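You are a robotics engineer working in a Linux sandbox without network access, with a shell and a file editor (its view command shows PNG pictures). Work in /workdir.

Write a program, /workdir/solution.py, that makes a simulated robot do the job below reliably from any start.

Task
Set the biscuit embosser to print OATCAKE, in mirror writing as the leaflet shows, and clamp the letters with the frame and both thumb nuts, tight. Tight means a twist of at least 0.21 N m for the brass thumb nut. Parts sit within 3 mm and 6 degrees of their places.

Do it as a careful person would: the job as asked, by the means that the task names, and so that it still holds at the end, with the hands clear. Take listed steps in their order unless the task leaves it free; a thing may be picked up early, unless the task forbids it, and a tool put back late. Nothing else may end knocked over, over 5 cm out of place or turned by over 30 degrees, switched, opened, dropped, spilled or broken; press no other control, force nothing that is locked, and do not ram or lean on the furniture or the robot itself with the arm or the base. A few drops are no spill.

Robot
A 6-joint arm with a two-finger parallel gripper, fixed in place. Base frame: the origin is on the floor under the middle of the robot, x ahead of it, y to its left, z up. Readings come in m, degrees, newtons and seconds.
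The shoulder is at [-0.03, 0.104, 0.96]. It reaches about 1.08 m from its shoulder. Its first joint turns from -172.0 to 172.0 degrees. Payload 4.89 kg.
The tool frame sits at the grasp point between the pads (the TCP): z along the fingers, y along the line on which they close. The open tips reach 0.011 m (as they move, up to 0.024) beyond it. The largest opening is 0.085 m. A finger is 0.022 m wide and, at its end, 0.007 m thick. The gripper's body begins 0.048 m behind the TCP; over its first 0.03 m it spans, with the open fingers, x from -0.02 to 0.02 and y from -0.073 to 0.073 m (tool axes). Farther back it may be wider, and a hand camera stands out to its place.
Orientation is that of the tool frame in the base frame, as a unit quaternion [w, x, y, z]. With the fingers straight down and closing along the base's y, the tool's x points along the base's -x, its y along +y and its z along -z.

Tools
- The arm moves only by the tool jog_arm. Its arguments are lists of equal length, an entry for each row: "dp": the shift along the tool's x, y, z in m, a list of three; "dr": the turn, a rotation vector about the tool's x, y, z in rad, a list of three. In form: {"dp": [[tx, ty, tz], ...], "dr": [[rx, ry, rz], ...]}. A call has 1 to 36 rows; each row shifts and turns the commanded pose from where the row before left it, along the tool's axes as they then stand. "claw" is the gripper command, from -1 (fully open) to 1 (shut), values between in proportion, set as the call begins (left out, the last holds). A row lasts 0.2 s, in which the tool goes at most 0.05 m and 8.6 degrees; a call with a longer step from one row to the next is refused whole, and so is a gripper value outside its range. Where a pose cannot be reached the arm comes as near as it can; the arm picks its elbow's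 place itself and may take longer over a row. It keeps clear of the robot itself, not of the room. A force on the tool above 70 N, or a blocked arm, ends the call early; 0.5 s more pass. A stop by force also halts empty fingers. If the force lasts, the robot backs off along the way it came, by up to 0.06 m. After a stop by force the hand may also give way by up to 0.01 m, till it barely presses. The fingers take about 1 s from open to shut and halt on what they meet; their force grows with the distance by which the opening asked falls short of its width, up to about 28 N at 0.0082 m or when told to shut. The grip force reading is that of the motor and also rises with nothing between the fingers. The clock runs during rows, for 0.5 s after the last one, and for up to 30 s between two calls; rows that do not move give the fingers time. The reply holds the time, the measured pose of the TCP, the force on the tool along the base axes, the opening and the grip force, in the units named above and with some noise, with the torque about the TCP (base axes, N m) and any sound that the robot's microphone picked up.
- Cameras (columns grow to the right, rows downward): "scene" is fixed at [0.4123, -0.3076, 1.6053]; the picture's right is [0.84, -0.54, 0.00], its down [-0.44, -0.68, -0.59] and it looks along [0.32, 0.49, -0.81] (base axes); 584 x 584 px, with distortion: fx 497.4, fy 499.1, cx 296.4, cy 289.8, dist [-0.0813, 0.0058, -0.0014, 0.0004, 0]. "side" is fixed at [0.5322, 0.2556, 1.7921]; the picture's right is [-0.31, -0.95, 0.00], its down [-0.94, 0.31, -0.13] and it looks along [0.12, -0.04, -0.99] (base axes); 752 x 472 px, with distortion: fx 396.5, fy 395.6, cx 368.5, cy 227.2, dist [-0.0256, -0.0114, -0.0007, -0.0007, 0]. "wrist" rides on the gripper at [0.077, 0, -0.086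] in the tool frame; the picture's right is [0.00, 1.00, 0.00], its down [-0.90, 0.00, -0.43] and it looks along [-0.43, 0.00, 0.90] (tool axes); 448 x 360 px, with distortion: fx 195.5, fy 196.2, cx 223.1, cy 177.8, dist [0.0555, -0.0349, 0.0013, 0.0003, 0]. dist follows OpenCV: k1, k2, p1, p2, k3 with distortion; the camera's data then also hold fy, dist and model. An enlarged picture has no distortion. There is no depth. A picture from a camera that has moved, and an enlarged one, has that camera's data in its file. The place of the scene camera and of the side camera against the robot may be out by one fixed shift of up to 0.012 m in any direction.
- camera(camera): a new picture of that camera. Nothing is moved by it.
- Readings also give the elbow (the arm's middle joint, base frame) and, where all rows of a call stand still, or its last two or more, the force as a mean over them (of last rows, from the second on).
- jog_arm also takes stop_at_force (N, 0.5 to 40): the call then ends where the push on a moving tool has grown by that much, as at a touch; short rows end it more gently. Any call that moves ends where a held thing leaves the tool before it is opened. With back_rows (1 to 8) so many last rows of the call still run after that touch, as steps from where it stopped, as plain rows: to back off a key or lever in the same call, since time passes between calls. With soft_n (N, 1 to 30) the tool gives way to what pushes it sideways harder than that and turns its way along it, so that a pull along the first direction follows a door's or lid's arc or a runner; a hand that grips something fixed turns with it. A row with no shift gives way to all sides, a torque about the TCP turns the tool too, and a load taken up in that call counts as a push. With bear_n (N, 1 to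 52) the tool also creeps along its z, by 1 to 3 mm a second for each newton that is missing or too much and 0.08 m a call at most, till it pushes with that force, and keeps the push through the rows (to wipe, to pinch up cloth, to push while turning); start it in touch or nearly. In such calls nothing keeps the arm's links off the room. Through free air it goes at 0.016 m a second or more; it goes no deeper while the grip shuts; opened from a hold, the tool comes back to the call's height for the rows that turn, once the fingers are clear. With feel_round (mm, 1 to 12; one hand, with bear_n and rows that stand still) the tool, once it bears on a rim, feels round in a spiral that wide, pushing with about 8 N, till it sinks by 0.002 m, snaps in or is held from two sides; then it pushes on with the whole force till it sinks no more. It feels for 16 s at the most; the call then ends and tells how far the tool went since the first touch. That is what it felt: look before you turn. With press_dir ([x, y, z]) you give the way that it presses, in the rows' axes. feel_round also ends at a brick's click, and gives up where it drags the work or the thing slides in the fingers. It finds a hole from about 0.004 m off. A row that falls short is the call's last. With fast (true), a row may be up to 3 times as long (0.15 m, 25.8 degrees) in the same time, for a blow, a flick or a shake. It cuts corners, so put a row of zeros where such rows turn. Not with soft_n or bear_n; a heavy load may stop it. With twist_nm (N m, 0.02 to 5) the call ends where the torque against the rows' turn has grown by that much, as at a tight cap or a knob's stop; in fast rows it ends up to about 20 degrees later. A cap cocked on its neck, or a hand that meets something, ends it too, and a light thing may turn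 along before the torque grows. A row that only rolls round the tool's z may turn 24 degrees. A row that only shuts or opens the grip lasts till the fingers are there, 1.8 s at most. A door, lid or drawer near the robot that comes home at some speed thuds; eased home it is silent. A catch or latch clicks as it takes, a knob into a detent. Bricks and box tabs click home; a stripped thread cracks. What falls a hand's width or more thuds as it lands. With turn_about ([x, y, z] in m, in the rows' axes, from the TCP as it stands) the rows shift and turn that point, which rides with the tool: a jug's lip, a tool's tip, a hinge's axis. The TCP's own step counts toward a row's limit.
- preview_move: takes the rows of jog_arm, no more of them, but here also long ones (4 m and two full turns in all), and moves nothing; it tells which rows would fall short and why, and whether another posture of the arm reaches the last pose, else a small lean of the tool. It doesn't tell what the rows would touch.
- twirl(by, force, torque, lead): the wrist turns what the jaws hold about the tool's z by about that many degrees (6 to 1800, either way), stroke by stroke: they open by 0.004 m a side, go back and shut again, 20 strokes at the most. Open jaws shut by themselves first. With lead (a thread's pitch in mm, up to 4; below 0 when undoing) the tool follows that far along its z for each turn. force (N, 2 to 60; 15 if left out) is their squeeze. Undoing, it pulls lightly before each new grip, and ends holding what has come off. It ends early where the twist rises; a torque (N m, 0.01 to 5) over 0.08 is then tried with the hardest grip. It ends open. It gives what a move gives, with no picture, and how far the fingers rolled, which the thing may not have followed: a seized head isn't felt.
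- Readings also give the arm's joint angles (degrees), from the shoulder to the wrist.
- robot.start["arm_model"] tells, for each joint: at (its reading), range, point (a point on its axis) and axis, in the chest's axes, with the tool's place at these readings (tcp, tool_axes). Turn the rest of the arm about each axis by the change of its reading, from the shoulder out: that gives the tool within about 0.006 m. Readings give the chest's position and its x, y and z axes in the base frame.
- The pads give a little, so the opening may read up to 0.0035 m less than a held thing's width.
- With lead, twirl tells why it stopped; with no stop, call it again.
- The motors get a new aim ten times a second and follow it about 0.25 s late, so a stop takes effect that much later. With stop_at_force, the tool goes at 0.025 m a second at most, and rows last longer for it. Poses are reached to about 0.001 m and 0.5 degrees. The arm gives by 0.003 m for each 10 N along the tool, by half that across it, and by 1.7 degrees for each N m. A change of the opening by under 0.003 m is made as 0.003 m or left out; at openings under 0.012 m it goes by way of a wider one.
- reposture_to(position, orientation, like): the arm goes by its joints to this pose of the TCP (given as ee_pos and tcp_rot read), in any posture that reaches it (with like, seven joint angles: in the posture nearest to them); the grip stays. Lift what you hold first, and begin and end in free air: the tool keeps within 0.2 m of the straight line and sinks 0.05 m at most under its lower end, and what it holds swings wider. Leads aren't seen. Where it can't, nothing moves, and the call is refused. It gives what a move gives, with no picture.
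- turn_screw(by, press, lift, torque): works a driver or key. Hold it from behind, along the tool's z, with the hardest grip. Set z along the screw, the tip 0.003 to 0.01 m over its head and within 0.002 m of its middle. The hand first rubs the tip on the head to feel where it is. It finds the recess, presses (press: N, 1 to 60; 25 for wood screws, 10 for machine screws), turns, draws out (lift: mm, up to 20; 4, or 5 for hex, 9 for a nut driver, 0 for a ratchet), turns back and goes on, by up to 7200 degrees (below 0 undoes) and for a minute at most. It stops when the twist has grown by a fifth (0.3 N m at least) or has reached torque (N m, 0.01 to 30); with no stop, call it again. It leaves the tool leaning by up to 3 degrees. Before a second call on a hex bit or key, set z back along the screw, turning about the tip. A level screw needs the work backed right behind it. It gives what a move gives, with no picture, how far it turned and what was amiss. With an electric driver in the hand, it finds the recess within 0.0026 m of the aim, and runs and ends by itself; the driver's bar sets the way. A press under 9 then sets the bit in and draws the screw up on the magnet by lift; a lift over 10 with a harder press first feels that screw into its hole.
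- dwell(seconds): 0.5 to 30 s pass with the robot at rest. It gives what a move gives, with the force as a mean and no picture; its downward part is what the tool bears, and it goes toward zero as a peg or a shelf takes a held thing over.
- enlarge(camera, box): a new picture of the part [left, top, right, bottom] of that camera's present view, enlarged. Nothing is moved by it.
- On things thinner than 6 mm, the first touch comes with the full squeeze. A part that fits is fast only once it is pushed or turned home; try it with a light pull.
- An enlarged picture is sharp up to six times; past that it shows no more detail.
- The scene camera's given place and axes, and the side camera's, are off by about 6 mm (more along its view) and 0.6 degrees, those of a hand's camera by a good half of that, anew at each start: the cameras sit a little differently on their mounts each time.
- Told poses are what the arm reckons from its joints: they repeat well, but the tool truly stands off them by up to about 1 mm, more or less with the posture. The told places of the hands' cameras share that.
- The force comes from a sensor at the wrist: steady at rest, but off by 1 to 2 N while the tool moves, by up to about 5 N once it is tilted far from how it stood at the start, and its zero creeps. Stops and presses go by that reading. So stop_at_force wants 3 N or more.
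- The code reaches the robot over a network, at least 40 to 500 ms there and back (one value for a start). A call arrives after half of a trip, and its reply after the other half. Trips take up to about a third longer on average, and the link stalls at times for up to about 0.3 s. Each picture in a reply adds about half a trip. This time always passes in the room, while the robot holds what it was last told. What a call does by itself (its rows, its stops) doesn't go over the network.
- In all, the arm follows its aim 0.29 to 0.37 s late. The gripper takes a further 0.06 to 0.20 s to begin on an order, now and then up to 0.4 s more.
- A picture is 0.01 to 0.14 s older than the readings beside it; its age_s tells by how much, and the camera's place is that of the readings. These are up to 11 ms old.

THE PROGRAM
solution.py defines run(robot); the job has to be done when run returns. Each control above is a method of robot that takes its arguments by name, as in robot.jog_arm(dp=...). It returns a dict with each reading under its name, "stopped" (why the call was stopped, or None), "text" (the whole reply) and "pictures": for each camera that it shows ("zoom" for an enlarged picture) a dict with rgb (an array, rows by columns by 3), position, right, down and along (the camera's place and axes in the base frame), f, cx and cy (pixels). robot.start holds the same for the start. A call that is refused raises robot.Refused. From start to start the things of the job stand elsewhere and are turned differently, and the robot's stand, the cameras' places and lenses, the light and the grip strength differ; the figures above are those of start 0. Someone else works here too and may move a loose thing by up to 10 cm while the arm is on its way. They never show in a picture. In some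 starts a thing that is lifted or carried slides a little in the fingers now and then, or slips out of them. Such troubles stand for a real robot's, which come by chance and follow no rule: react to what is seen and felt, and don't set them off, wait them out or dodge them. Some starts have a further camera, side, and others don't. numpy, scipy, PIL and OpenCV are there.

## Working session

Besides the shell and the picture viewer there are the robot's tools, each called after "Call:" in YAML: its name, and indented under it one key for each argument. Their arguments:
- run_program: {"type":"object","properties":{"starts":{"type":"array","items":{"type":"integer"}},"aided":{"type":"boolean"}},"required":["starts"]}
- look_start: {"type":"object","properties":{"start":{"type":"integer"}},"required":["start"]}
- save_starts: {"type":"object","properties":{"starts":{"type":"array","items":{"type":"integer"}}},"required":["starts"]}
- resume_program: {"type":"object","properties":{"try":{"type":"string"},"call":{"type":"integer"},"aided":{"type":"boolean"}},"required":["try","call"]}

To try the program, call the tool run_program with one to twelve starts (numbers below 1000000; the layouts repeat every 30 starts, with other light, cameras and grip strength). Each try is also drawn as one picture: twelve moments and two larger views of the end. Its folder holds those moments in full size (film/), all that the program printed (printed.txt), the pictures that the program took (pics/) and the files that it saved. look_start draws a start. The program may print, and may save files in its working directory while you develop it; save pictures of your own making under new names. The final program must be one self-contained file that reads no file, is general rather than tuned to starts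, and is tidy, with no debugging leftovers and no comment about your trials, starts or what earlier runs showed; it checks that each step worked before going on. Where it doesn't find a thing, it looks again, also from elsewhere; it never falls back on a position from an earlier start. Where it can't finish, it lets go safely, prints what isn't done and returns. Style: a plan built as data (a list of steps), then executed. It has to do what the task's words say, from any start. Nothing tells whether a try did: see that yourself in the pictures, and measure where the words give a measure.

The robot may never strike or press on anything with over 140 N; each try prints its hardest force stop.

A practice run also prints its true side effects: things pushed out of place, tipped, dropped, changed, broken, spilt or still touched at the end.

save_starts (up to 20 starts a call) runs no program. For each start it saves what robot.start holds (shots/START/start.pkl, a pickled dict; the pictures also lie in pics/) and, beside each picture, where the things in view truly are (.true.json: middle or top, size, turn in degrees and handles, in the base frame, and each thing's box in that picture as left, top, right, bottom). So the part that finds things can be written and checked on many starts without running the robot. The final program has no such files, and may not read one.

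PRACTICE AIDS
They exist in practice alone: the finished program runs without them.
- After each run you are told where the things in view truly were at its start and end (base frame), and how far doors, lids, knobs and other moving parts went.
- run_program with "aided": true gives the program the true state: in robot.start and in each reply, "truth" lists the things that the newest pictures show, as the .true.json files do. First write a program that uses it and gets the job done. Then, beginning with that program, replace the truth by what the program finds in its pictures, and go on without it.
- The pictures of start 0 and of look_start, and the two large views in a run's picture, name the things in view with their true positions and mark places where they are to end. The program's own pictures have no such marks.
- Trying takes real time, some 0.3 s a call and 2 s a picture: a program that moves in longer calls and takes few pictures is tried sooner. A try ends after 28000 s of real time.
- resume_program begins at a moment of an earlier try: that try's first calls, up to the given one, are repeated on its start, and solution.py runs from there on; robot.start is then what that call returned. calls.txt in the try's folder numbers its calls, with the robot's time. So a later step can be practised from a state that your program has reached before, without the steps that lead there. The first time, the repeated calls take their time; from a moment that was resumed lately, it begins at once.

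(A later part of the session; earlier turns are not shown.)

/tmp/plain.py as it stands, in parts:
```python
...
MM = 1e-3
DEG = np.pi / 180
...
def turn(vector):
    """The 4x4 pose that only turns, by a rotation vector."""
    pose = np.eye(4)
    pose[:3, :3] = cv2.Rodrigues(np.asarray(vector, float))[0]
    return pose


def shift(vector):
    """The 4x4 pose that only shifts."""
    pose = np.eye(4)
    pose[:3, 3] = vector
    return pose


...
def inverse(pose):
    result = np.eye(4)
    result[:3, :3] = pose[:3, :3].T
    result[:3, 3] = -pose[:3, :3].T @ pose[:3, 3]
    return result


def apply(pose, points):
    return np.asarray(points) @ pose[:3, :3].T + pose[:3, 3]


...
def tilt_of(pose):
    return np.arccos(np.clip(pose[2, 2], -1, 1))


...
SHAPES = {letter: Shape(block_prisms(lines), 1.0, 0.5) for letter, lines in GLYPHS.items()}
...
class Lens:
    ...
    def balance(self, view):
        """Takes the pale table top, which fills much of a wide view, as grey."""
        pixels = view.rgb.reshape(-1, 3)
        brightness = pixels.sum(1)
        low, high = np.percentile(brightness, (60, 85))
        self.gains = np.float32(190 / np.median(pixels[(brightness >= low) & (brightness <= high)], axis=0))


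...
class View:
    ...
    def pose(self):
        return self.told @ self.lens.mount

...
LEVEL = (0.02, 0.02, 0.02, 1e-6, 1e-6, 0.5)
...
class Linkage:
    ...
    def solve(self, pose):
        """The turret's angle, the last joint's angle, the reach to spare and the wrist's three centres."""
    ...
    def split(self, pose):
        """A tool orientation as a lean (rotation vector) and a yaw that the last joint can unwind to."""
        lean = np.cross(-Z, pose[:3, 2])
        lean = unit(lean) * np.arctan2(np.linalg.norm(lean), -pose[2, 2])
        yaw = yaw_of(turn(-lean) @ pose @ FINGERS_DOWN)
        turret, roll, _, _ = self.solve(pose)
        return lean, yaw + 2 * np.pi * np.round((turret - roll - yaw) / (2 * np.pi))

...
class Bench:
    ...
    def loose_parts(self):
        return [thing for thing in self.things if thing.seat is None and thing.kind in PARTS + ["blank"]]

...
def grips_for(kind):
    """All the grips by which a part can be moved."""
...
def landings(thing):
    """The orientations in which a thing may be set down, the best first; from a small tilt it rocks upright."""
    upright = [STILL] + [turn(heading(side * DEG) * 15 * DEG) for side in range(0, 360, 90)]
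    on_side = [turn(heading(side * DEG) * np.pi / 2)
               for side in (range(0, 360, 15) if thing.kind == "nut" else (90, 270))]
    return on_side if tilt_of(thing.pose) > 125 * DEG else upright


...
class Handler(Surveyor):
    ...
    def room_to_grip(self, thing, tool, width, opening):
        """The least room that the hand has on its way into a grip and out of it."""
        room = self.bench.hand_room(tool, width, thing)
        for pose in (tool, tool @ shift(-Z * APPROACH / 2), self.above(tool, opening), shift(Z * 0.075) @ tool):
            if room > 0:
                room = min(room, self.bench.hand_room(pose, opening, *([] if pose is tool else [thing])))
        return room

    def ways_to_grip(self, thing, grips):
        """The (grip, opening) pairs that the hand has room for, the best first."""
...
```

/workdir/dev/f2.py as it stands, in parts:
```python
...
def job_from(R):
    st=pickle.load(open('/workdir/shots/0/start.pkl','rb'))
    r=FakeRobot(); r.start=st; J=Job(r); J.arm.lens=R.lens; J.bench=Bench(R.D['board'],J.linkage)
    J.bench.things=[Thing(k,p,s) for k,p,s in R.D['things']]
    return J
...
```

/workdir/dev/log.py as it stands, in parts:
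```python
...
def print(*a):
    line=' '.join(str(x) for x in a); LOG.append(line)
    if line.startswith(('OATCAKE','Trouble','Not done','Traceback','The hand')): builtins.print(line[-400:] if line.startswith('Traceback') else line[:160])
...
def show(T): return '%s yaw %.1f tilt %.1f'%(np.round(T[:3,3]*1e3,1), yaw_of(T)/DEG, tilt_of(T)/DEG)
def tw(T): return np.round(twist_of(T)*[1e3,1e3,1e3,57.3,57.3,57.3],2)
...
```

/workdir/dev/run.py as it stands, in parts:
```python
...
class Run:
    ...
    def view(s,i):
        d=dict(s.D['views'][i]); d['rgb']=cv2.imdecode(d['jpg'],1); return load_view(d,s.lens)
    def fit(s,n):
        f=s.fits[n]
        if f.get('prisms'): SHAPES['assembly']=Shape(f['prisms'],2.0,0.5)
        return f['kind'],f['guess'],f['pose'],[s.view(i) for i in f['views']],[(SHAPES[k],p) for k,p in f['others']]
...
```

```bash
cd /workdir/dev && cat > c105.py <<'E'
from run import *
R=Run('028_start105'); R.lens.balance(R.view(0)); 
for n in (1,4):
  for m in ([0,0,0],[6,0,0],[-6,0,0],[0,6,0],[0,-6,0],[6,-6,0],[10,0,0],[0,0,8],[0,0,-8]):
    R.lens.mount=shift(np.array(m)*MM); k,g,p,V,O=R.fit(n)
    t=time.time()
    p,s=fit(SHAPES['frame'],g,V,(),LEVEL,(12,7,4,2,1,0.6),calibrate=True)
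    print(n,m,tw(R.lens.mount),tw(inverse(g)@p),round(s,2),round(time.time()-t,2))
  for sched in ((12,12,7,7,4,4,2,2,1,0.6),(20,12,12,7,7,4,4,2,1,0.6)):
    R.lens.mount=np.eye(4); k,g,p,V,O=R.fit(n)
    p,s=fit(SHAPES['frame'],g,V,(),LEVEL,sched,calibrate=True)
    print(n,sched,tw(R.lens.mount),tw(inverse(g)@p),round(s,2))
E
python3 c105.py
```

```text
1 [0, 0, 0] [ 4.13 -2.71 -2.97  0.3   0.29 -0.17] [-5.82 -6.03  1.02  0.   -0.    0.22] 0.75 0.18
1 [6, 0, 0] [ 5.75 -4.31 -3.1   0.21  0.23 -0.05] [-7.33 -7.14  0.65 -0.    0.    0.11] 0.97 0.18
1 [-6, 0, 0] [ 3.37 -2.03 -2.89  0.31  0.3  -0.21] [-5.03 -5.44  1.19  0.   -0.    0.26] 0.73 0.18
1 [0, 6, 0] [ 4.13 -2.7  -3.01  0.3   0.28 -0.13] [-5.82 -5.95  1.03  0.   -0.    0.17] 0.75 0.18
1 [0, -6, 0] [ 5.75 -4.31 -3.1   0.21  0.23 -0.05] [-7.33 -7.14  0.65 -0.    0.    0.11] 0.97 0.18
1 [6, -6, 0] [ 5.74 -4.31 -3.1   0.21  0.23 -0.05] [-7.33 -7.14  0.65 -0.    0.    0.11] 0.97 0.18
1 [10, 0, 0] [ 5.74 -4.31 -3.09  0.21  0.23 -0.05] [-7.33 -7.14  0.65 -0.    0.    0.11] 0.97 0.17
1 [0, 0, 8] [ 4.03 -2.63 -2.96  0.3   0.29 -0.17] [-5.72 -5.94  1.04  0.   -0.    0.22] 0.75 0.16
1 [0, 0, -8] [ 5.75 -4.33 -3.09  0.21  0.23 -0.05] [-7.33 -7.14  0.65 -0.    0.    0.11] 0.97 0.18
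1 (12, 12, 7, 7, 4, 4, 2, 2, 1, 0.6) [ 4.12 -2.85 -2.92  0.27  0.28 -0.13] [-5.84 -5.96  0.99  0.   -0.    0.18] 0.77
1 (20, 12, 12, 7, 7, 4, 4, 2, 1, 0.6) [ 5.75 -4.31 -3.09  0.21  0.23 -0.05] [-7.33 -7.14  0.65 -0.    0.    0.11] 0.97
4 [0, 0, 0] [ 4.3  -2.38 -3.    0.31  0.17 -0.22] [-7.09 -6.51  0.74  0.   -0.   -0.66] 0.74 0.17
4 [6, 0, 0] [ 6.11 -4.1  -3.29  0.25  0.13 -0.04] [-8.97 -7.73  0.38 -0.    0.   -0.84] 0.98 0.18
4 [-6, 0, 0] [ 3.87 -2.01 -2.95  0.32  0.15 -0.24] [-6.53 -6.16  0.85  0.   -0.   -0.65] 0.71 0.18
4 [0, 6, 0] [ 3.85 -1.97 -2.95  0.32  0.14 -0.23] [-6.47 -6.12  0.88  0.   -0.   -0.66] 0.71 0.17
4 [0, -6, 0] [ 6.11 -4.1  -3.29  0.25  0.13 -0.04] [-8.97 -7.73  0.38 -0.    0.   -0.84] 0.98 0.18
4 [6, -6, 0] [ 6.11 -4.1  -3.29  0.25  0.13 -0.04] [-8.97 -7.73  0.38 -0.    0.   -0.84] 0.98 0.17
4 [10, 0, 0] [ 6.11 -4.1  -3.29  0.25  0.13 -0.04] [-8.97 -7.73  0.38 -0.    0.   -0.84] 0.98 0.17
4 [0, 0, 8] [ 3.81 -1.94 -2.93  0.33  0.15 -0.24] [-6.46 -6.11  0.85  0.   -0.   -0.65] 0.72 0.17
4 [0, 0, -8] [ 4.2  -2.29 -3.    0.32  0.18 -0.24] [-7.   -6.47  0.76  0.   -0.   -0.64] 0.73 0.18
4 (12, 12, 7, 7, 4, 4, 2, 2, 1, 0.6) [ 4.67 -2.65 -3.03  0.32  0.15 -0.16] [-7.45 -6.7   0.66  0.   -0.   -0.72] 0.76
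4 (20, 12, 12, 7, 7, 4, 4, 2, 1, 0.6) [ 6.12 -4.1  -3.29  0.25  0.13 -0.04] [-8.97 -7.74  0.38 -0.    0.   -0.84] 0.98
```

```bash
cd /workdir/dev && cat > cal2.py <<'E'
from run import *
import glob
from multiprocessing import Pool
def one(d):
    R=Run(d.split('/')[-1]); R.lens.balance(R.view(0)); rng=np.random.default_rng(len(d)+int(d.split('start')[1]))
    n=[i for i,x in enumerate(R.fits) if x['kw'].get('calibrate')][0]
    true=R.D['mount'] if d[-3:]!='105' else shift(np.array([5.75,-4.31,-3.09])*MM)@turn(np.array([.21,.23,-.05])*DEG)
    out=[]
    for trial in range(6):
        k,g,p,V,O=R.fit(n)
        err=shift(rng.normal(0,1,3)*[4,4,7]*MM)@turn(rng.normal(0,0.35,3)*DEG)
        for v in V: v.told=v.told@true@inverse(err)
        g=p@shift(rng.normal(0,1,3)*[4,5,7]*MM)@turn(Z*rng.normal(0,.4)*DEG)
        res=[]
        for m in [0*X,X,-X,Y,-Y,Z,-Z]:
            R.lens.mount=shift(m*7*MM)
            q,s=fit(SHAPES['frame'],g,V,(),LEVEL,(20,12,12,7,7,4,2,1,0.6),calibrate=True)
            res.append((s,np.abs(tw(inverse(err)@R.lens.mount)[:3]).max()))
        out.append((res[0],max(res),sum(r[0]>max(res)[0]-0.03 for r in res)))
    return d[-13:],out
if __name__=='__main__':
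    with Pool(4) as P:
        for name,out in P.imap(one,sorted(glob.glob('/workdir/runs/02[68]_*'))):
            print(name,' | '.join('%.2f %.1f > %.2f %.1f n%d'%(*a,*b,c) for a,b,c in out))
E
nproc; time python3 cal2.py
```

```text
2
/026_start100 0.90 0.1 > 0.90 0.1 n6 | 0.90 0.1 > 0.91 0.1 n7 | 0.89 0.1 > 0.90 0.1 n7 | 0.91 0.1 > 0.92 0.1 n7 | 0.90 0.0 > 0.91 0.1 n6 | 0.90 0.0 > 0.91 0.0 n6
/026_start101 0.98 0.1 > 0.98 0.1 n7 | 0.98 0.1 > 0.98 0.1 n7 | 0.98 0.1 > 0.98 0.2 n7 | 0.98 0.1 > 0.98 0.1 n7 | 0.98 0.1 > 0.99 0.1 n7 | 0.98 0.1 > 0.98 0.1 n7
/026_start104 0.96 0.1 > 0.96 0.1 n7 | 0.96 0.1 > 0.96 0.1 n7 | 0.96 0.1 > 0.96 0.1 n6 | 0.00 17.4 > 0.96 0.1 n1 | 0.96 0.2 > 0.96 0.2 n7 | 0.96 0.1 > 0.96 0.1 n6
/026_start107 0.98 0.1 > 0.98 0.1 n7 | 0.96 0.1 > 0.96 0.1 n7 | 0.97 0.1 > 0.97 0.1 n7 | 0.97 0.1 > 0.98 0.1 n7 | 0.97 0.1 > 0.98 0.1 n7 | 0.97 0.2 > 0.98 0.2 n7
s/026_start79 0.96 0.0 > 0.97 0.0 n7 | 0.97 0.1 > 0.97 0.1 n7 | 0.96 0.1 > 0.97 0.1 n7 | 0.96 0.1 > 0.96 0.1 n7 | 0.96 0.1 > 0.96 0.1 n7 | 0.97 0.1 > 0.97 0.1 n7
s/026_start86 0.91 0.1 > 0.91 0.1 n7 | 0.90 0.1 > 0.91 0.1 n7 | 0.91 0.1 > 0.91 0.1 n7 | 0.90 0.1 > 0.91 0.1 n7 | 0.91 0.1 > 0.91 0.1 n7 | 0.91 0.0 > 0.91 0.0 n7
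s/026_start92 0.98 0.1 > 0.98 0.1 n7 | 0.98 0.0 > 0.98 0.0 n7 | 0.98 0.1 > 0.98 0.1 n7 | 0.98 0.1 > 0.98 0.1 n6 | 0.98 0.0 > 0.98 0.0 n7 | 0.98 0.1 > 0.98 0.1 n7
s/026_start93 0.95 0.1 > 0.95 0.1 n7 | 0.95 0.1 > 0.95 0.1 n7 | 0.95 0.1 > 0.95 0.1 n7 | 0.95 0.1 > 0.95 0.1 n7 | 0.95 0.2 > 0.95 0.2 n7 | 0.95 0.1 > 0.95 0.1 n7
s/026_start94 0.96 0.1 > 0.96 0.1 n7 | 0.96 0.0 > 0.96 0.0 n7 | 0.96 0.1 > 0.96 0.1 n7 | 0.96 0.1 > 0.96 0.1 n7 | 0.96 0.1 > 0.96 0.1 n6 | 0.96 0.0 > 0.96 0.0 n7
s/026_start95 0.93 0.1 > 0.94 0.1 n7 | 0.93 0.1 > 0.93 0.1 n6 | 0.95 0.0 > 0.95 0.0 n7 | 0.95 0.0 > 0.95 0.0 n7 | 0.95 0.0 > 0.96 0.1 n7 | 0.95 0.1 > 0.96 0.1 n6
s/026_start97 0.97 0.1 > 0.97 0.1 n7 | 0.97 0.1 > 0.97 0.1 n7 | 0.97 0.1 > 0.97 0.1 n7 | 0.97 0.1 > 0.97 0.1 n7 | 0.97 0.1 > 0.97 0.1 n7 | 0.97 0.1 > 0.97 0.1 n7
s/026_start98 0.96 0.1 > 0.96 0.1 n7 | 0.96 0.1 > 0.96 0.1 n7 | 0.96 0.1 > 0.96 0.1 n7 | 0.96 0.1 > 0.96 0.1 n7 | 0.96 0.1 > 0.96 0.1 n7 | 0.96 0.0 > 0.96 0.0 n7
/028_start102 0.97 0.1 > 0.97 0.1 n7 | 0.96 0.1 > 0.97 0.1 n7 | 0.96 0.1 > 0.97 0.1 n6 | 0.96 0.1 > 0.96 0.1 n7 | 0.97 0.1 > 0.97 0.1 n7 | 0.96 0.0 > 0.97 0.0 n7
/028_start103 0.96 0.2 > 0.96 0.2 n7 | 0.96 0.1 > 0.96 0.1 n6 | 0.96 0.0 > 0.96 0.1 n7 | 0.96 0.1 > 0.96 0.1 n6 | 0.96 0.1 > 0.96 0.1 n7 | 0.96 0.1 > 0.96 0.1 n7
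/028_start105 0.98 0.1 > 0.98 0.1 n7 | 0.98 0.1 > 0.98 0.1 n7 | 0.98 0.1 > 0.98 0.1 n7 | 0.98 0.1 > 0.98 0.1 n7 | 0.97 0.1 > 0.97 0.1 n7 | 0.97 0.1 > 0.97 0.1 n7
/028_start106 0.99 0.1 > 0.99 0.1 n7 | 0.99 0.1 > 0.99 0.1 n7 | 0.99 0.1 > 0.99 0.1 n7 | 0.99 0.1 > 0.99 0.1 n7 | 0.99 0.1 > 0.99 0.1 n7 | 0.99 0.0 > 0.99 0.0 n7
/028_start107 0.98 0.1 > 0.98 0.1 n7 | 0.96 0.1 > 0.96 0.1 n7 | 0.97 0.1 > 0.97 0.1 n7 | 0.97 0.1 > 0.98 0.1 n7 | 0.97 0.1 > 0.98 0.1 n7 | 0.98 0.2 > 0.98 0.2 n7
/028_start108 0.98 0.1 > 0.99 0.1 n7 | 0.99 0.0 > 0.99 0.0 n7 | 0.99 0.1 > 0.99 0.1 n7 | 0.99 0.1 > 0.99 0.1 n5 | 0.98 0.0 > 0.99 0.0 n7 | 0.99 0.0 > 0.99 0.0 n7
/028_start110 0.00 9.9 > 0.95 0.1 n2 | 0.94 0.1 > 0.95 0.1 n7 | 0.95 0.1 > 0.95 0.1 n7 | 0.94 0.1 > 0.95 0.1 n6 | 0.94 0.0 > 0.95 0.0 n7 | 0.94 0.1 > 0.95 0.1 n6
s/028_start47 0.94 0.1 > 0.96 0.1 n7 | 0.94 0.1 > 0.95 0.1 n7 | 0.94 0.0 > 0.96 0.0 n7 | 0.95 0.1 > 0.96 0.1 n7 | 0.95 0.1 > 0.96 0.1 n7 | 0.96 0.1 > 0.96 0.1 n7
s/028_start90 0.96 0.1 > 0.96 0.1 n7 | 0.96 0.1 > 0.96 0.1 n7 | 0.96 0.0 > 0.96 0.0 n7 | 0.96 0.0 > 0.96 0.0 n7 | 0.96 0.1 > 0.96 0.1 n7 | 0.96 0.1 > 0.96 0.1 n6
s/028_start91 0.94 0.0 > 0.94 0.1 n7 | 0.94 0.1 > 0.95 0.1 n7 | 0.94 0.0 > 0.95 0.0 n7 | 0.94 0.0 > 0.95 0.0 n7 | 0.94 0.1 > 0.95 0.1 n7 | 0.94 0.0 > 0.95 0.0 n7
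s/028_start96 0.95 0.1 > 0.96 0.1 n7 | 0.96 0.0 > 0.96 0.0 n7 | 0.96 0.1 > 0.96 0.1 n7 | 0.95 0.1 > 0.96 0.1 n7 | 0.95 0.1 > 0.95 0.1 n7 | 0.96 0.1 > 0.96 0.1 n7
s/028_start99 0.96 0.0 > 0.96 0.1 n7 | 0.96 0.1 > 0.96 0.1 n7 | 0.96 0.1 > 0.96 0.1 n7 | 0.96 0.1 > 0.96 0.1 n7 | 0.96 0.0 > 0.96 0.0 n7 | 0.96 0.1 > 0.96 0.1 n7
real	2m48.931s
user	5m31.627s
sys	0m0.692s
```

```bash
cd /workdir && sed -n 165,215p runs/028_start90/log.txt | cut -c1-250; cat dev/f2.py | head -40
```

```text
       fit61 assembly v [99, 100] [ 0.2  -0.36  0.   -0.    0.   -0.22] 0.66
       fit62 nut v [99] [  0.03   0.     3.06   0.     0.   -11.51] 0.93
       fit63 nut v [99] [  0.02   0.     0.07   0.     0.   -12.1 ] 0.94
       fit64 nut v [99] [ 0.17  0.04 -3.1  -0.    0.   -7.21] 0.90
#394 t774 v101   height 2.05
#394 t774 v101 put_nut -1
#394 t774 v101 restage nut
#394 t774 v101 pick nut grip(c1.0 w29) 0.045
       fit65 nut v [101] [-0.07 -0.11 -0.13 -0.17 -0.48 -0.06] 0.95
#401 t794 v102 set_down
     #404 {'dp': 10, 'stop_at_force': 4} p [693.4 501.1 779.6] F [-0.4, -0.1, 0.6] T [0.1, -0.16, 0.07] w 0.0288 stopped in row 10: the force on the tool changed by as much as was ask
       fit66 nut v [102] [ 1.06  0.01 -0.    0.   -0.    1.05] 0.91
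#408 t809 v103 pick nut grip(c0.0 w29) 0.045
       fit67 nut v [103] [ 0.01  0.13  0.    0.   -0.   -0.29] 0.99
Trouble at 'put the left nut on its stud': the nut has slipped from the fingers
#415 t823 v104 let_go
     #416 {'dp': 1} p [697.2 500.6 837. ] F [-0.7, -0.7, -0.2] T [0.1, -0.1, -0.01] w 0.0 stopped in row 1: the held thing left the tool; the commanded pose is 
#416 t824 v104 survey
       fit68 board v [104, 105, 106] [ 0.42 -0.66  2.62  0.   -0.    0.14] 0.63
       fit69 assembly v [109, 110] [ 0.26 -0.52  0.    0.   -0.   -0.19] 0.77
       fit70 assembly v [109, 110] [ 0.73  1.16  0.    0.   -0.   -0.41] 0.77
       fit71 assembly v [109, 110] [ 0.26  0.48  0.    0.   -0.   -0.19] 0.77
       fit72 assembly v [112, 113] [-0.47 -0.22  0.    0.   -0.    0.03] 0.74
       identify R [903.8 470.7 749.8] yaw -93.7 tilt 0.0 0.89 v [108, 109]
       identify L [814.5   0.6 749.8] yaw -81.0 tilt 0.0 0.93 v [110]
       identify nut [713.5 523.5 749.8] yaw 5.8 tilt 0.0 0.37 v [107]
#436 t865 v114 inspect 4 nut
       identify nut [705.2 514.9 764. ] yaw -6.2 tilt 90.1 0.94 v [114, 115, 116, 117]
   level 749.8 [('frame', [864, 201, 775], 0), ('bed', [864, 201, 774], 0), ('E', [864, 279, 777], 0), ('K', [864, 253, 777], 0), ('A', [864, 227, 777], 0), ('A', [864, 149, 777], 0), ('C', [864, 201, 777], 0), ('nut', [864, 89, 788], 0), ('T', [864,
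#444 t884 v118 ready_bed
#444 t884 v118 set_block 2
#444 t884 v118 set_block 1
#444 t884 v118 set_block 0
#444 t884 v118 set_block 6
#444 t884 v118 set_block 5
#444 t884 v118 set_block 4
#444 t884 v118 set_block 3
#444 t884 v118 check_letters
#444 t884 v118 lay_frame
#444 t884 v118 put_nut 1
#444 t884 v118 run_down 1
#444 t884 v118 measure_nut nut
       fit73 assembly v [118, 119] [ 0.04 -0.7   0.   -0.   -0.    0.26] 0.66
       fit74 nut v [118] [ 0.07 -0.14  2.73  0.   -0.   -0.35] 0.95
       fit75 nut v [118] [ 0.06 -0.14 -0.26  0.   -0.   -0.37] 0.95
       fit76 nut v [118] [ 0.06 -0.14 -3.26  0.   -0.   -0.37] 0.96
#447 t892 v120   height 1.79
#447 t892 v120 put_nut -1
#447 t892 v120 restage nut
Trouble at 'put the left nut on its stud': there is no way to take hold of the nut
#447 t892 v120 let_go
from run import *
class FakeRobot: pass
def job_from(R):
    st=pickle.load(open('/workdir/shots/0/start.pkl','rb'))
    r=FakeRobot(); r.start=st; J=Job(r); J.arm.lens=R.lens; J.bench=Bench(R.D['board'],J.linkage)
    J.bench.things=[Thing(k,p,s) for k,p,s in R.D['things']]
    return J
if __name__=='__main__':
  for n,ids in (('024_start64',range(128,136)),('024_start72',range(146,154))):
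    R=Run(n); J=job_from(R); fr=J.bench.one('frame')
    t=time.time(); f=J.locate_frame([R.view(i) for i in ids]); print(show(f.pose),time.time()-t); fr.pose=f.pose
    t=time.time()
    for g,o in J.ways_to_grip(fr,grips_for('frame'))[:6]:
        print('  ',g.width,g.cost,np.round(g.tool[:3,3]*1e3),o,'room %.1f'%(1e3*J.room_to_grip(fr,fr.pose@g.tool,g.width,o)),next(J.places_for(fr,inverse(g.tool)),None) is not None)
    print(time.time()-t)
  R=Run('024_start72'); J=job_from(R); J.bench.things=[]
  for ids in (range(6,14),range(81,89)): print(show(J.locate_frame([R.view(i) for i in ids]).pose))
  R=Run('024_start77'); V=[R.view(166)]
  S=[(V[0],patches(V[0].mask(BRASS),25,2)[0])]
  for k,g in guesses_for(BRASS,S,.7489): p,s=fit_thing(k,g,V,[],SLIDING); print(show(p),s)
  V=[R.view(125)]
  S=[(V[0],patches(V[0].mask(BRASS),25,2)[0])]
  for k,g in guesses_for(BRASS,S,.7489): p,s=fit_thing(k,g,V,[],SLIDING); print(show(p),s)
```

```bash
cd /workdir/dev && cat > n90.py <<'E'
from f2 import *
R=Run('028_start90'); J=job_from(R); b=J.bench
nut=[t for t in b.loose_parts() if t.kind=='nut'][0]; print(show(nut.pose),nut.pose[:3,2], apply(inverse(b.board.pose),nut.middle))
grips=[g for g in grips_for('nut') if any(np.pi - tilt_of(l @ g.tool) < 56 * DEG for l in landings(nut))]
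print(len(grips))
for g in grips:
    tool=nut.pose@g.tool; lean=np.pi-tilt_of(tool)
    if lean<56*DEG:
        t,roll,left,w=J.linkage.solve(tool)
        rr=[round(1e3*J.room_to_grip(nut,tool,g.width,g.width+s),1) for s in (0.016,0.009)]
        print('lean %.0f'%(lean/DEG),'z',np.round(tool[:3,2],2),'x',np.round(tool[:3,0],2),'y',np.round(tool[:3,1],2),'roll %.0f left %.0f'%(roll/DEG,left*1e3),'wz',np.round(w[:,2]-b.level,3),rr,g.cost)
print(J.ways_to_grip(nut,grips))
E
python3 n90.py | head -70
```

```text
[705.26 514.96 764.03] yaw -6.19 tilt 90.08 [ 0.10762671  0.99419041 -0.00138414] [-0.32214712 -0.13093593  0.01423124]
600
lean 56 z [ 0.35 -0.75 -0.56] x [-0.5  -0.66  0.56] y [-0.79  0.08 -0.61] roll -11 left 5 wz [0.207 0.207 0.163] [-1000.0, -1000.0] 2.25
lean 56 z [ 0.35 -0.75 -0.56] x [-0.5  -0.66  0.56] y [-0.79  0.08 -0.61] roll -11 left 4 wz [0.203 0.203 0.16 ] [-1000.0, -1000.0] 2.25
lean 51 z [ 0.41 -0.66 -0.62] x [-0.46 -0.74  0.49] y [-0.79  0.08 -0.61] roll -20 left 39 wz [0.206 0.206 0.18 ] [np.float64(-3.3), np.float64(-3.3)] 2.6
lean 51 z [ 0.41 -0.66 -0.62] x [-0.46 -0.74  0.49] y [-0.79  0.08 -0.61] roll -20 left 38 wz [0.202 0.202 0.177] [np.float64(-4.7), np.float64(-4.7)] 2.6
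lean 55 z [ 0.15 -0.81 -0.57] x [-0.37 -0.58  0.73] y [-0.92  0.1  -0.38] roll -14 left -51 wz [0.226 0.226 0.165] [-1000.0, -1000.0] 1.9
lean 55 z [ 0.15 -0.81 -0.57] x [-0.37 -0.58  0.73] y [-0.92  0.1  -0.38] roll -14 left -52 wz [0.222 0.222 0.161] [-1000.0, -1000.0] 1.9
lean 49 z [ 0.19 -0.73 -0.65] x [-0.35 -0.67  0.65] y [-0.92  0.1  -0.38] roll -21 left -20 wz [0.235 0.235 0.188] [-1000.0, -1000.0] 2.25
lean 49 z [ 0.19 -0.73 -0.65] x [-0.35 -0.67  0.65] y [-0.92  0.1  -0.38] roll -21 left -21 wz [0.231 0.231 0.184] [-1000.0, -1000.0] 2.25
lean 43 z [ 0.23 -0.65 -0.73] x [-0.32 -0.76  0.57] y [-0.92  0.1  -0.38] roll -27 left 11 wz [0.24  0.24  0.207] [np.float64(-0.6), -1000.0] 2.6
lean 43 z [ 0.23 -0.65 -0.73] x [-0.32 -0.76  0.57] y [-0.92  0.1  -0.38] roll -27 left 10 wz [0.237 0.237 0.204] [np.float64(-2.6), np.float64(-2.6)] 2.6
lean 52 z [-0.   -0.79 -0.61] x [-0.17 -0.6   0.78] y [-0.99  0.11 -0.13] roll -25 left -78 wz [0.241 0.241 0.176] [-1000.0, -1000.0] 1.9
lean 52 z [-0.   -0.79 -0.61] x [-0.17 -0.6   0.78] y [-0.99  0.11 -0.13] roll -25 left -78 wz [0.237 0.237 0.172] [-1000.0, -1000.0] 1.9
lean 46 z [ 0.02 -0.71 -0.7 ] x [-0.17 -0.69  0.7 ] y [-0.99  0.11 -0.13] roll -30 left -52 wz [0.254 0.254 0.2  ] [-1000.0, -1000.0] 2.25
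lean 46 z [ 0.02 -0.71 -0.7 ] x [-0.17 -0.69  0.7 ] y [-0.99  0.11 -0.13] roll -30 left -52 wz [0.25  0.25  0.196] [-1000.0, -1000.0] 2.25
lean 39 z [ 0.04 -0.62 -0.78] x [-0.17 -0.77  0.61] y [-0.99  0.11 -0.13] roll -35 left -25 wz [0.264 0.264 0.222] [-1000.0, -1000.0] 2.6
lean 39 z [ 0.04 -0.62 -0.78] x [-0.17 -0.77  0.61] y [-0.99  0.11 -0.13] roll -35 left -25 wz [0.26  0.26  0.218] [-1000.0, -1000.0] 2.6
lean 52 z [-0.16 -0.78 -0.61] x [ 0.04 -0.62  0.78] y [-0.99  0.11  0.13] roll -36 left -109 wz [0.247 0.247 0.176] [-1000.0, -1000.0] 1.9
lean 52 z [-0.16 -0.78 -0.61] x [ 0.04 -0.62  0.78] y [-0.99  0.11  0.13] roll -36 left -109 wz [0.243 0.243 0.172] [-1000.0, -1000.0] 1.9
lean 46 z [-0.17 -0.69 -0.7 ] x [ 0.02 -0.71  0.7 ] y [-0.99  0.11  0.13] roll -40 left -88 wz [0.263 0.263 0.2  ] [-1000.0, -1000.0] 2.25
lean 46 z [-0.17 -0.69 -0.7 ] x [ 0.02 -0.71  0.7 ] y [-0.99  0.11  0.13] roll -39 left -87 wz [0.259 0.259 0.196] [-1000.0, -1000.0] 2.25
lean 39 z [-0.17 -0.6  -0.78] x [-0.01 -0.79  0.61] y [-0.99  0.11  0.13] roll -43 left -66 wz [0.275 0.275 0.222] [-1000.0, -1000.0] 2.6
lean 39 z [-0.17 -0.6  -0.78] x [-0.01 -0.79  0.61] y [-0.99  0.11  0.13] roll -43 left -65 wz [0.271 0.271 0.218] [-1000.0, -1000.0] 2.6
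lean 55 z [-0.32 -0.76 -0.57] x [ 0.23 -0.64  0.73] y [-0.92  0.1   0.38] roll -46 left -143 wz [0.244 0.244 0.165] [-1000.0, -1000.0] 1.9
lean 55 z [-0.32 -0.76 -0.57] x [ 0.23 -0.64  0.73] y [-0.92  0.1   0.38] roll -46 left -142 wz [0.24  0.24  0.162] [-1000.0, -1000.0] 1.9
lean 49 z [-0.34 -0.67 -0.65] x [ 0.19 -0.73  0.65] y [-0.92  0.1   0.38] roll -48 left -127 wz [0.26  0.26  0.188] [-1000.0, -1000.0] 2.25
lean 49 z [-0.34 -0.67 -0.65] x [ 0.19 -0.73  0.65] y [-0.92  0.1   0.38] roll -48 left -125 wz [0.256 0.256 0.184] [-1000.0, -1000.0] 2.25
lean 43 z [-0.37 -0.58 -0.73] x [ 0.15 -0.81  0.57] y [-0.92  0.1   0.38] roll -51 left -109 wz [0.273 0.273 0.208] [-1000.0, -1000.0] 2.6
lean 43 z [-0.37 -0.58 -0.73] x [ 0.15 -0.81  0.57] y [-0.92  0.1   0.38] roll -51 left -108 wz [0.27  0.27  0.204] [-1000.0, -1000.0] 2.6
lean 56 z [-0.5  -0.66 -0.56] x [ 0.35 -0.75  0.56] y [-0.79  0.09  0.61] roll -58 left -165 wz [0.245 0.245 0.163] [-1000.0, -1000.0] 2.25
lean 56 z [-0.5  -0.66 -0.56] x [ 0.35 -0.75  0.56] y [-0.79  0.09  0.61] roll -57 left -164 wz [0.242 0.242 0.16 ] [-1000.0, -1000.0] 2.25
lean 51 z [-0.54 -0.56 -0.62] x [ 0.29 -0.82  0.49] y [-0.79  0.09  0.61] roll -59 left -152 wz [0.258 0.258 0.18 ] [-1000.0, -1000.0] 2.6
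lean 51 z [-0.54 -0.56 -0.62] x [ 0.29 -0.82  0.49] y [-0.79  0.09  0.61] roll -59 left -150 wz [0.255 0.255 0.177] [-1000.0, -1000.0] 2.6
lean 56 z [ 0.35 -0.75 -0.56] x [ 0.5   0.66 -0.56] y [ 0.79 -0.08  0.61] roll 169 left 5 wz [0.207 0.207 0.163] [-1000.0, -1000.0] 2.25
lean 56 z [ 0.35 -0.75 -0.56] x [ 0.5   0.66 -0.56] y [ 0.79 -0.08  0.61] roll 169 left 4 wz [0.203 0.203 0.16 ] [-1000.0, -1000.0] 2.25
lean 51 z [ 0.41 -0.66 -0.62] x [ 0.46  0.74 -0.49] y [ 0.79 -0.08  0.61] roll 160 left 39 wz [0.206 0.206 0.18 ] [np.float64(-3.3), np.float64(-3.3)] 2.6
lean 51 z [ 0.41 -0.66 -0.62] x [ 0.46  0.74 -0.49] y [ 0.79 -0.08  0.61] roll 160 left 38 wz [0.202 0.202 0.177] [np.float64(-4.7), np.float64(-4.7)] 2.6
lean 55 z [ 0.15 -0.81 -0.57] x [ 0.37  0.58 -0.73] y [ 0.92 -0.1   0.38] roll 166 left -51 wz [0.226 0.226 0.165] [-1000.0, -1000.0] 1.9
lean 55 z [ 0.15 -0.81 -0.57] x [ 0.37  0.58 -0.73] y [ 0.92 -0.1   0.38] roll 166 left -52 wz [0.222 0.222 0.161] [-1000.0, -1000.0] 1.9
lean 49 z [ 0.19 -0.73 -0.65] x [ 0.35  0.67 -0.65] y [ 0.92 -0.1   0.38] roll 159 left -20 wz [0.235 0.235 0.188] [-1000.0, -1000.0] 2.25
lean 49 z [ 0.19 -0.73 -0.65] x [ 0.35  0.67 -0.65] y [ 0.92 -0.1   0.38] roll 159 left -21 wz [0.231 0.231 0.184] [-1000.0, -1000.0] 2.25
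lean 43 z [ 0.23 -0.65 -0.73] x [ 0.32  0.76 -0.57] y [ 0.92 -0.1   0.38] roll 153 left 11 wz [0.24  0.24  0.207] [np.float64(-0.6), -1000.0] 2.6
lean 43 z [ 0.23 -0.65 -0.73] x [ 0.32  0.76 -0.57] y [ 0.92 -0.1   0.38] roll 153 left 10 wz [0.237 0.237 0.204] [np.float64(-2.6), np.float64(-2.6)] 2.6
lean 52 z [-0.   -0.79 -0.61] x [ 0.17  0.6  -0.78] y [ 0.99 -0.11  0.13] roll 155 left -78 wz [0.241 0.241 0.176] [-1000.0, -1000.0] 1.9
lean 52 z [-0.   -0.79 -0.61] x [ 0.17  0.6  -0.78] y [ 0.99 -0.11  0.13] roll 155 left -78 wz [0.237 0.237 0.172] [-1000.0, -1000.0] 1.9
lean 46 z [ 0.02 -0.71 -0.7 ] x [ 0.17  0.69 -0.7 ] y [ 0.99 -0.11  0.13] roll 150 left -52 wz [0.254 0.254 0.2  ] [-1000.0, -1000.0] 2.25
lean 46 z [ 0.02 -0.71 -0.7 ] x [ 0.17  0.69 -0.7 ] y [ 0.99 -0.11  0.13] roll 150 left -52 wz [0.25  0.25  0.196] [-1000.0, -1000.0] 2.25
lean 39 z [ 0.04 -0.62 -0.78] x [ 0.17  0.77 -0.61] y [ 0.99 -0.11  0.13] roll 145 left -25 wz [0.264 0.264 0.222] [-1000.0, -1000.0] 2.6
lean 39 z [ 0.04 -0.62 -0.78] x [ 0.17  0.77 -0.61] y [ 0.99 -0.11  0.13] roll 145 left -25 wz [0.26  0.26  0.218] [-1000.0, -1000.0] 2.6
lean 52 z [-0.16 -0.78 -0.61] x [-0.04  0.62 -0.78] y [ 0.99 -0.11 -0.13] roll 144 left -109 wz [0.247 0.247 0.176] [-1000.0, -1000.0] 1.9
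lean 52 z [-0.16 -0.78 -0.61] x [-0.04  0.62 -0.78] y [ 0.99 -0.11 -0.13] roll 144 left -109 wz [0.243 0.243 0.172] [-1000.0, -1000.0] 1.9
lean 46 z [-0.17 -0.69 -0.7 ] x [-0.02  0.71 -0.7 ] y [ 0.99 -0.11 -0.13] roll 140 left -88 wz [0.263 0.263 0.2  ] [-1000.0, -1000.0] 2.25
lean 46 z [-0.17 -0.69 -0.7 ] x [-0.02  0.71 -0.7 ] y [ 0.99 -0.11 -0.13] roll 141 left -87 wz [0.259 0.259 0.196] [-1000.0, -1000.0] 2.25
lean 39 z [-0.17 -0.6  -0.78] x [ 0.01  0.79 -0.61] y [ 0.99 -0.11 -0.13] roll 137 left -66 wz [0.275 0.275 0.222] [-1000.0, -1000.0] 2.6
lean 39 z [-0.17 -0.6  -0.78] x [ 0.01  0.79 -0.61] y [ 0.99 -0.11 -0.13] roll 137 left -65 wz [0.271 0.271 0.218] [-1000.0, -1000.0] 2.6
lean 55 z [-0.32 -0.76 -0.57] x [-0.23  0.64 -0.73] y [ 0.92 -0.1  -0.38] roll 134 left -143 wz [0.244 0.244 0.165] [-1000.0, -1000.0] 1.9
lean 55 z [-0.32 -0.76 -0.57] x [-0.23  0.64 -0.73] y [ 0.92 -0.1  -0.38] roll 134 left -142 wz [0.24  0.24  0.162] [-1000.0, -1000.0] 1.9
lean 49 z [-0.34 -0.67 -0.65] x [-0.19  0.73 -0.65] y [ 0.92 -0.1  -0.38] roll 132 left -127 wz [0.26  0.26  0.188] [-1000.0, -1000.0] 2.25
lean 49 z [-0.34 -0.67 -0.65] x [-0.19  0.73 -0.65] y [ 0.92 -0.1  -0.38] roll 132 left -125 wz [0.256 0.256 0.184] [-1000.0, -1000.0] 2.25
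lean 43 z [-0.37 -0.58 -0.73] x [-0.15  0.81 -0.57] y [ 0.92 -0.1  -0.38] roll 129 left -109 wz [0.273 0.273 0.208] [-1000.0, -1000.0] 2.6
lean 43 z [-0.37 -0.58 -0.73] x [-0.15  0.81 -0.57] y [ 0.92 -0.1  -0.38] roll 129 left -108 wz [0.27  0.27  0.204] [-1000.0, -1000.0] 2.6
lean 56 z [-0.5  -0.66 -0.56] x [-0.35  0.75 -0.56] y [ 0.79 -0.09 -0.61] roll 122 left -165 wz [0.245 0.245 0.163] [-1000.0, -1000.0] 2.25
lean 56 z [-0.5  -0.66 -0.56] x [-0.35  0.75 -0.56] y [ 0.79 -0.09 -0.61] roll 123 left -164 wz [0.242 0.242 0.16 ] [-1000.0, -1000.0] 2.25
lean 51 z [-0.54 -0.56 -0.62] x [-0.29  0.82 -0.49] y [ 0.79 -0.09 -0.61] roll 121 left -152 wz [0.258 0.258 0.18 ] [-1000.0, -1000.0] 2.6
lean 51 z [-0.54 -0.56 -0.62] x [-0.29  0.82 -0.49] y [ 0.79 -0.09 -0.61] roll 121 left -150 wz [0.255 0.255 0.177] [-1000.0, -1000.0] 2.6
[]
```

```bash
cd /workdir && for s in 107 47 91; do echo == $s; grep -n -B9 "Trouble" runs/028_start$s/log.txt | cut -c1-220; done; cat /tmp/sub.py; ls dev
```

```text
== 107
69-#137 t204 v46 set_block 4
70-#137 t204 v46 pick A grip(c0.0 w26) 0.042
71-       fit25 A v [46] [ 0.    0.65  0.   -0.   -0.   -0.2 ] 0.90
72-#146 t222 v48   hold change [ 0.75  0.22  0.02 -0.02 -0.02 -0.01] total [ 0.9   0.22  0.51 -0.02 -0.02 -0.01] v 47 [0.88]
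73-       fit26 bed v [48, 49] [-0.33  0.19  0.   -0.    0.   -0.06] 0.70
74-#153 t230 v50 lower 0.003 0
75-#154 t232 v50   lowered [-0.15  0.02  0.28 -0.06 -0.1  -0.16]
76-       fit27 bed v [50, 51] [ 2.35  0.06  0.   -0.    0.    0.02] 0.72
77-       fit28 A v [50] [-2.69  0.16  0.    0.   -0.    0.09] 0.93
78:Trouble at 'set letter 5, A': the A does not sit in its place
== 47
220-       fit86 nut v [102] [ 0.1  -0.01  1.24  0.    0.    9.09] 0.89
221-       fit87 nut v [102] [ 0.1  -0.02 -1.74  0.    0.    8.82] 0.90
222-       fit88 nut v [102] [ 0.09 -0.01 -4.74  0.    0.    9.36] 0.90
223-#615 t1012 v104   height 0.37
224-     #621 {'dp': 11, 'twist_nm': 0.11} p [814.4 261.3 810.8] F [0.2, -0.5, 0.6] T [0.04, 0.02, -0.15] w 0.0276 stopped in row 3: the torque grew by the amount asked; the commanded p
225-#627 t1030 v104   twist [0.08 0.   0.01]
226-#627 t1030 v104 tighten 1 0.36
227-#627 t1030 v104 measure_nut nut
228-       fit89 assembly v [104, 105] [-1.11  0.08  0.   -0.   -0.   -0.2 ] 0.49
229:Trouble at 'turn the right nut to 0.36 N m': the bed is not where it was
== 91
76-#160 t265 v54 lower 0.003 0
77-     #161 {'dp': 8, 'stop_at_force': 6} p [771.6 229.1 799.1] F [-0.2, -0.1, 1.2] T [0.01, 0.01, 0.0] w 0.0259 stopped in row 8: the force on the tool changed by as much as was aske
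78-#161 t268 v54   lowered [-0.52  0.52  0.09 -0.03  0.14 -0.07]
79-       fit26 bed v [54, 55] [ 0.01  0.48 -0.    0.    0.    0.02] 0.80
80-       fit27 K v [54] [ 0.31 -0.51  0.    0.    0.   -0.17] 0.88
81-#165 t271 v56 set_block 4
82-#165 t271 v56 pick A grip(c0.0 w26) 0.042
83-       fit28 A v [56] [ 0.25  0.21  0.   -0.   -0.    0.22] 0.92
84-     #173 {'dp': 13} p [682.1   5.2 846.3] F [0.1, 0.3, -0.1] T [-0.02, -0.01, 0.0] w 0.0 stopped in row 4: the held thing left the tool; the commanded pose is 
85:Trouble at 'set letter 5, A': the arm was stopped on its way (stopped in row 4: the held thing left the tool; the commanded pose is now the measured one)
--
140-       fit51 K v [83, 84] [-0.01  0.22 -0.    0.   -0.    0.61] 0.80
141-       fit52 A v [83, 84] [-0.54 -0.78 -0.   -0.   -0.   -0.35] 0.81
142-       fit53 O v [83, 84] [-0.15  0.4   0.    0.    0.   -0.66] 0.85
143-       fit54 A v [83, 84] [ 0.04  0.1  -0.    0.   -0.    0.03] 0.83
144-       fit55 C v [83, 84] [ 0.24  0.07 -0.    0.   -0.   -0.39] 0.79
145-#249 t419 v85 lay_frame
146-#249 t419 v85 pick frame grip(c0.0 w52) 0.068
147-       fit56 frame v [85, 86, 87] [ 0.34 -0.1   0.89 -0.    0.   -0.04] 0.89
148-     #258 {'dp': 3} p [675.  199.8 796.9] F [0.4, 0.2, -0.1] T [-0.03, 0.06, -0.01] w 0.0144 stopped in row 1: the held thing left the tool; the commanded pose is 
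149:Trouble at 'lay the frame over the letters': the frame has slipped from the fingers
--
200-      probe [ 0.4 -0.3 18.6] [-0.6  0.2  0.9] [ 0.01 -0.05 -0.05]
201-      probe [ 0.7 -0.5 18.1] [-0.4 -0.1  4.3] [ 0.03  0.2  -0.03]
202-      probe [ 0.7 -0.5 18. ] [-0.4 -0.   4. ] [ 0.02  0.21 -0.03]
203-      probe [ 0.5 -0.8 18.1] [0.2 1.5 4.1] [ 0.03  0.22 -0.13]
204-      probe [ 0.3  0.1 18. ] [-0.5 -2.3  4.5] [ 0.05  0.14 -0.07]
205-      probe [-0.8  0.  16.4] [-0.3 -0.7 -0.4] [ 0.04 -0.02 -0.06]
206-      probe [-0.5 -0.  13.8] [-0.3 -0.3 -0.1] [ 0.   -0.06 -0.04]
207-      probe [-0.6 -0.2 12.5] [-0.4 -0.5 -0.1] [ 0.04 -0.06 -0.05]
208-       fit80 frame v [113, 114, 115] [ 0.01 -0.56  3.42  0.   -1.01  0.24] 0.84
209:Trouble at 'lay the frame over the letters': the frame does not sit in its place
def sub(f,a,b):
    f='/workdir/'+f; s=open(f).read(); assert s.count(a)==1,(f,s.count(a),a); open(f,'w').write(s.replace(a,b))
def between(f,a,b,new):
    f='/workdir/'+f; s=open(f).read(); i=s.index(a); j=s.index(b,i) if b else len(s); open(f,'w').write(s[:i]+new+s[j:])
a.png
b.png
base.py
c1.py
c105.py
c2.py
c3.py
c4.py
cal2.py
calls.py
data.py
drop.py
exp1.py
exp2.py
exp3.py
exp4.py
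exp5.py
exp6.py
expbase.py
f1.py
f2.py
f3.py
f4.py
f5.py
f6.py
g1.py
geo.py
geo2.py
grid0.png
grid1.png
h1.py
h2.py
k1.py
k2.py
k3.py
k4.py
k5.py
k6.py
lib.py
log.py
m1.py
m2.py
mount19.pkl
mounts.py
n90.py
names.py
r1.py
resume.py
run.py
s75.py
s76.py
sheet.py
slips.py
t1.py
t2.py
tq.py
truth.py
v1.py
v2.py
```

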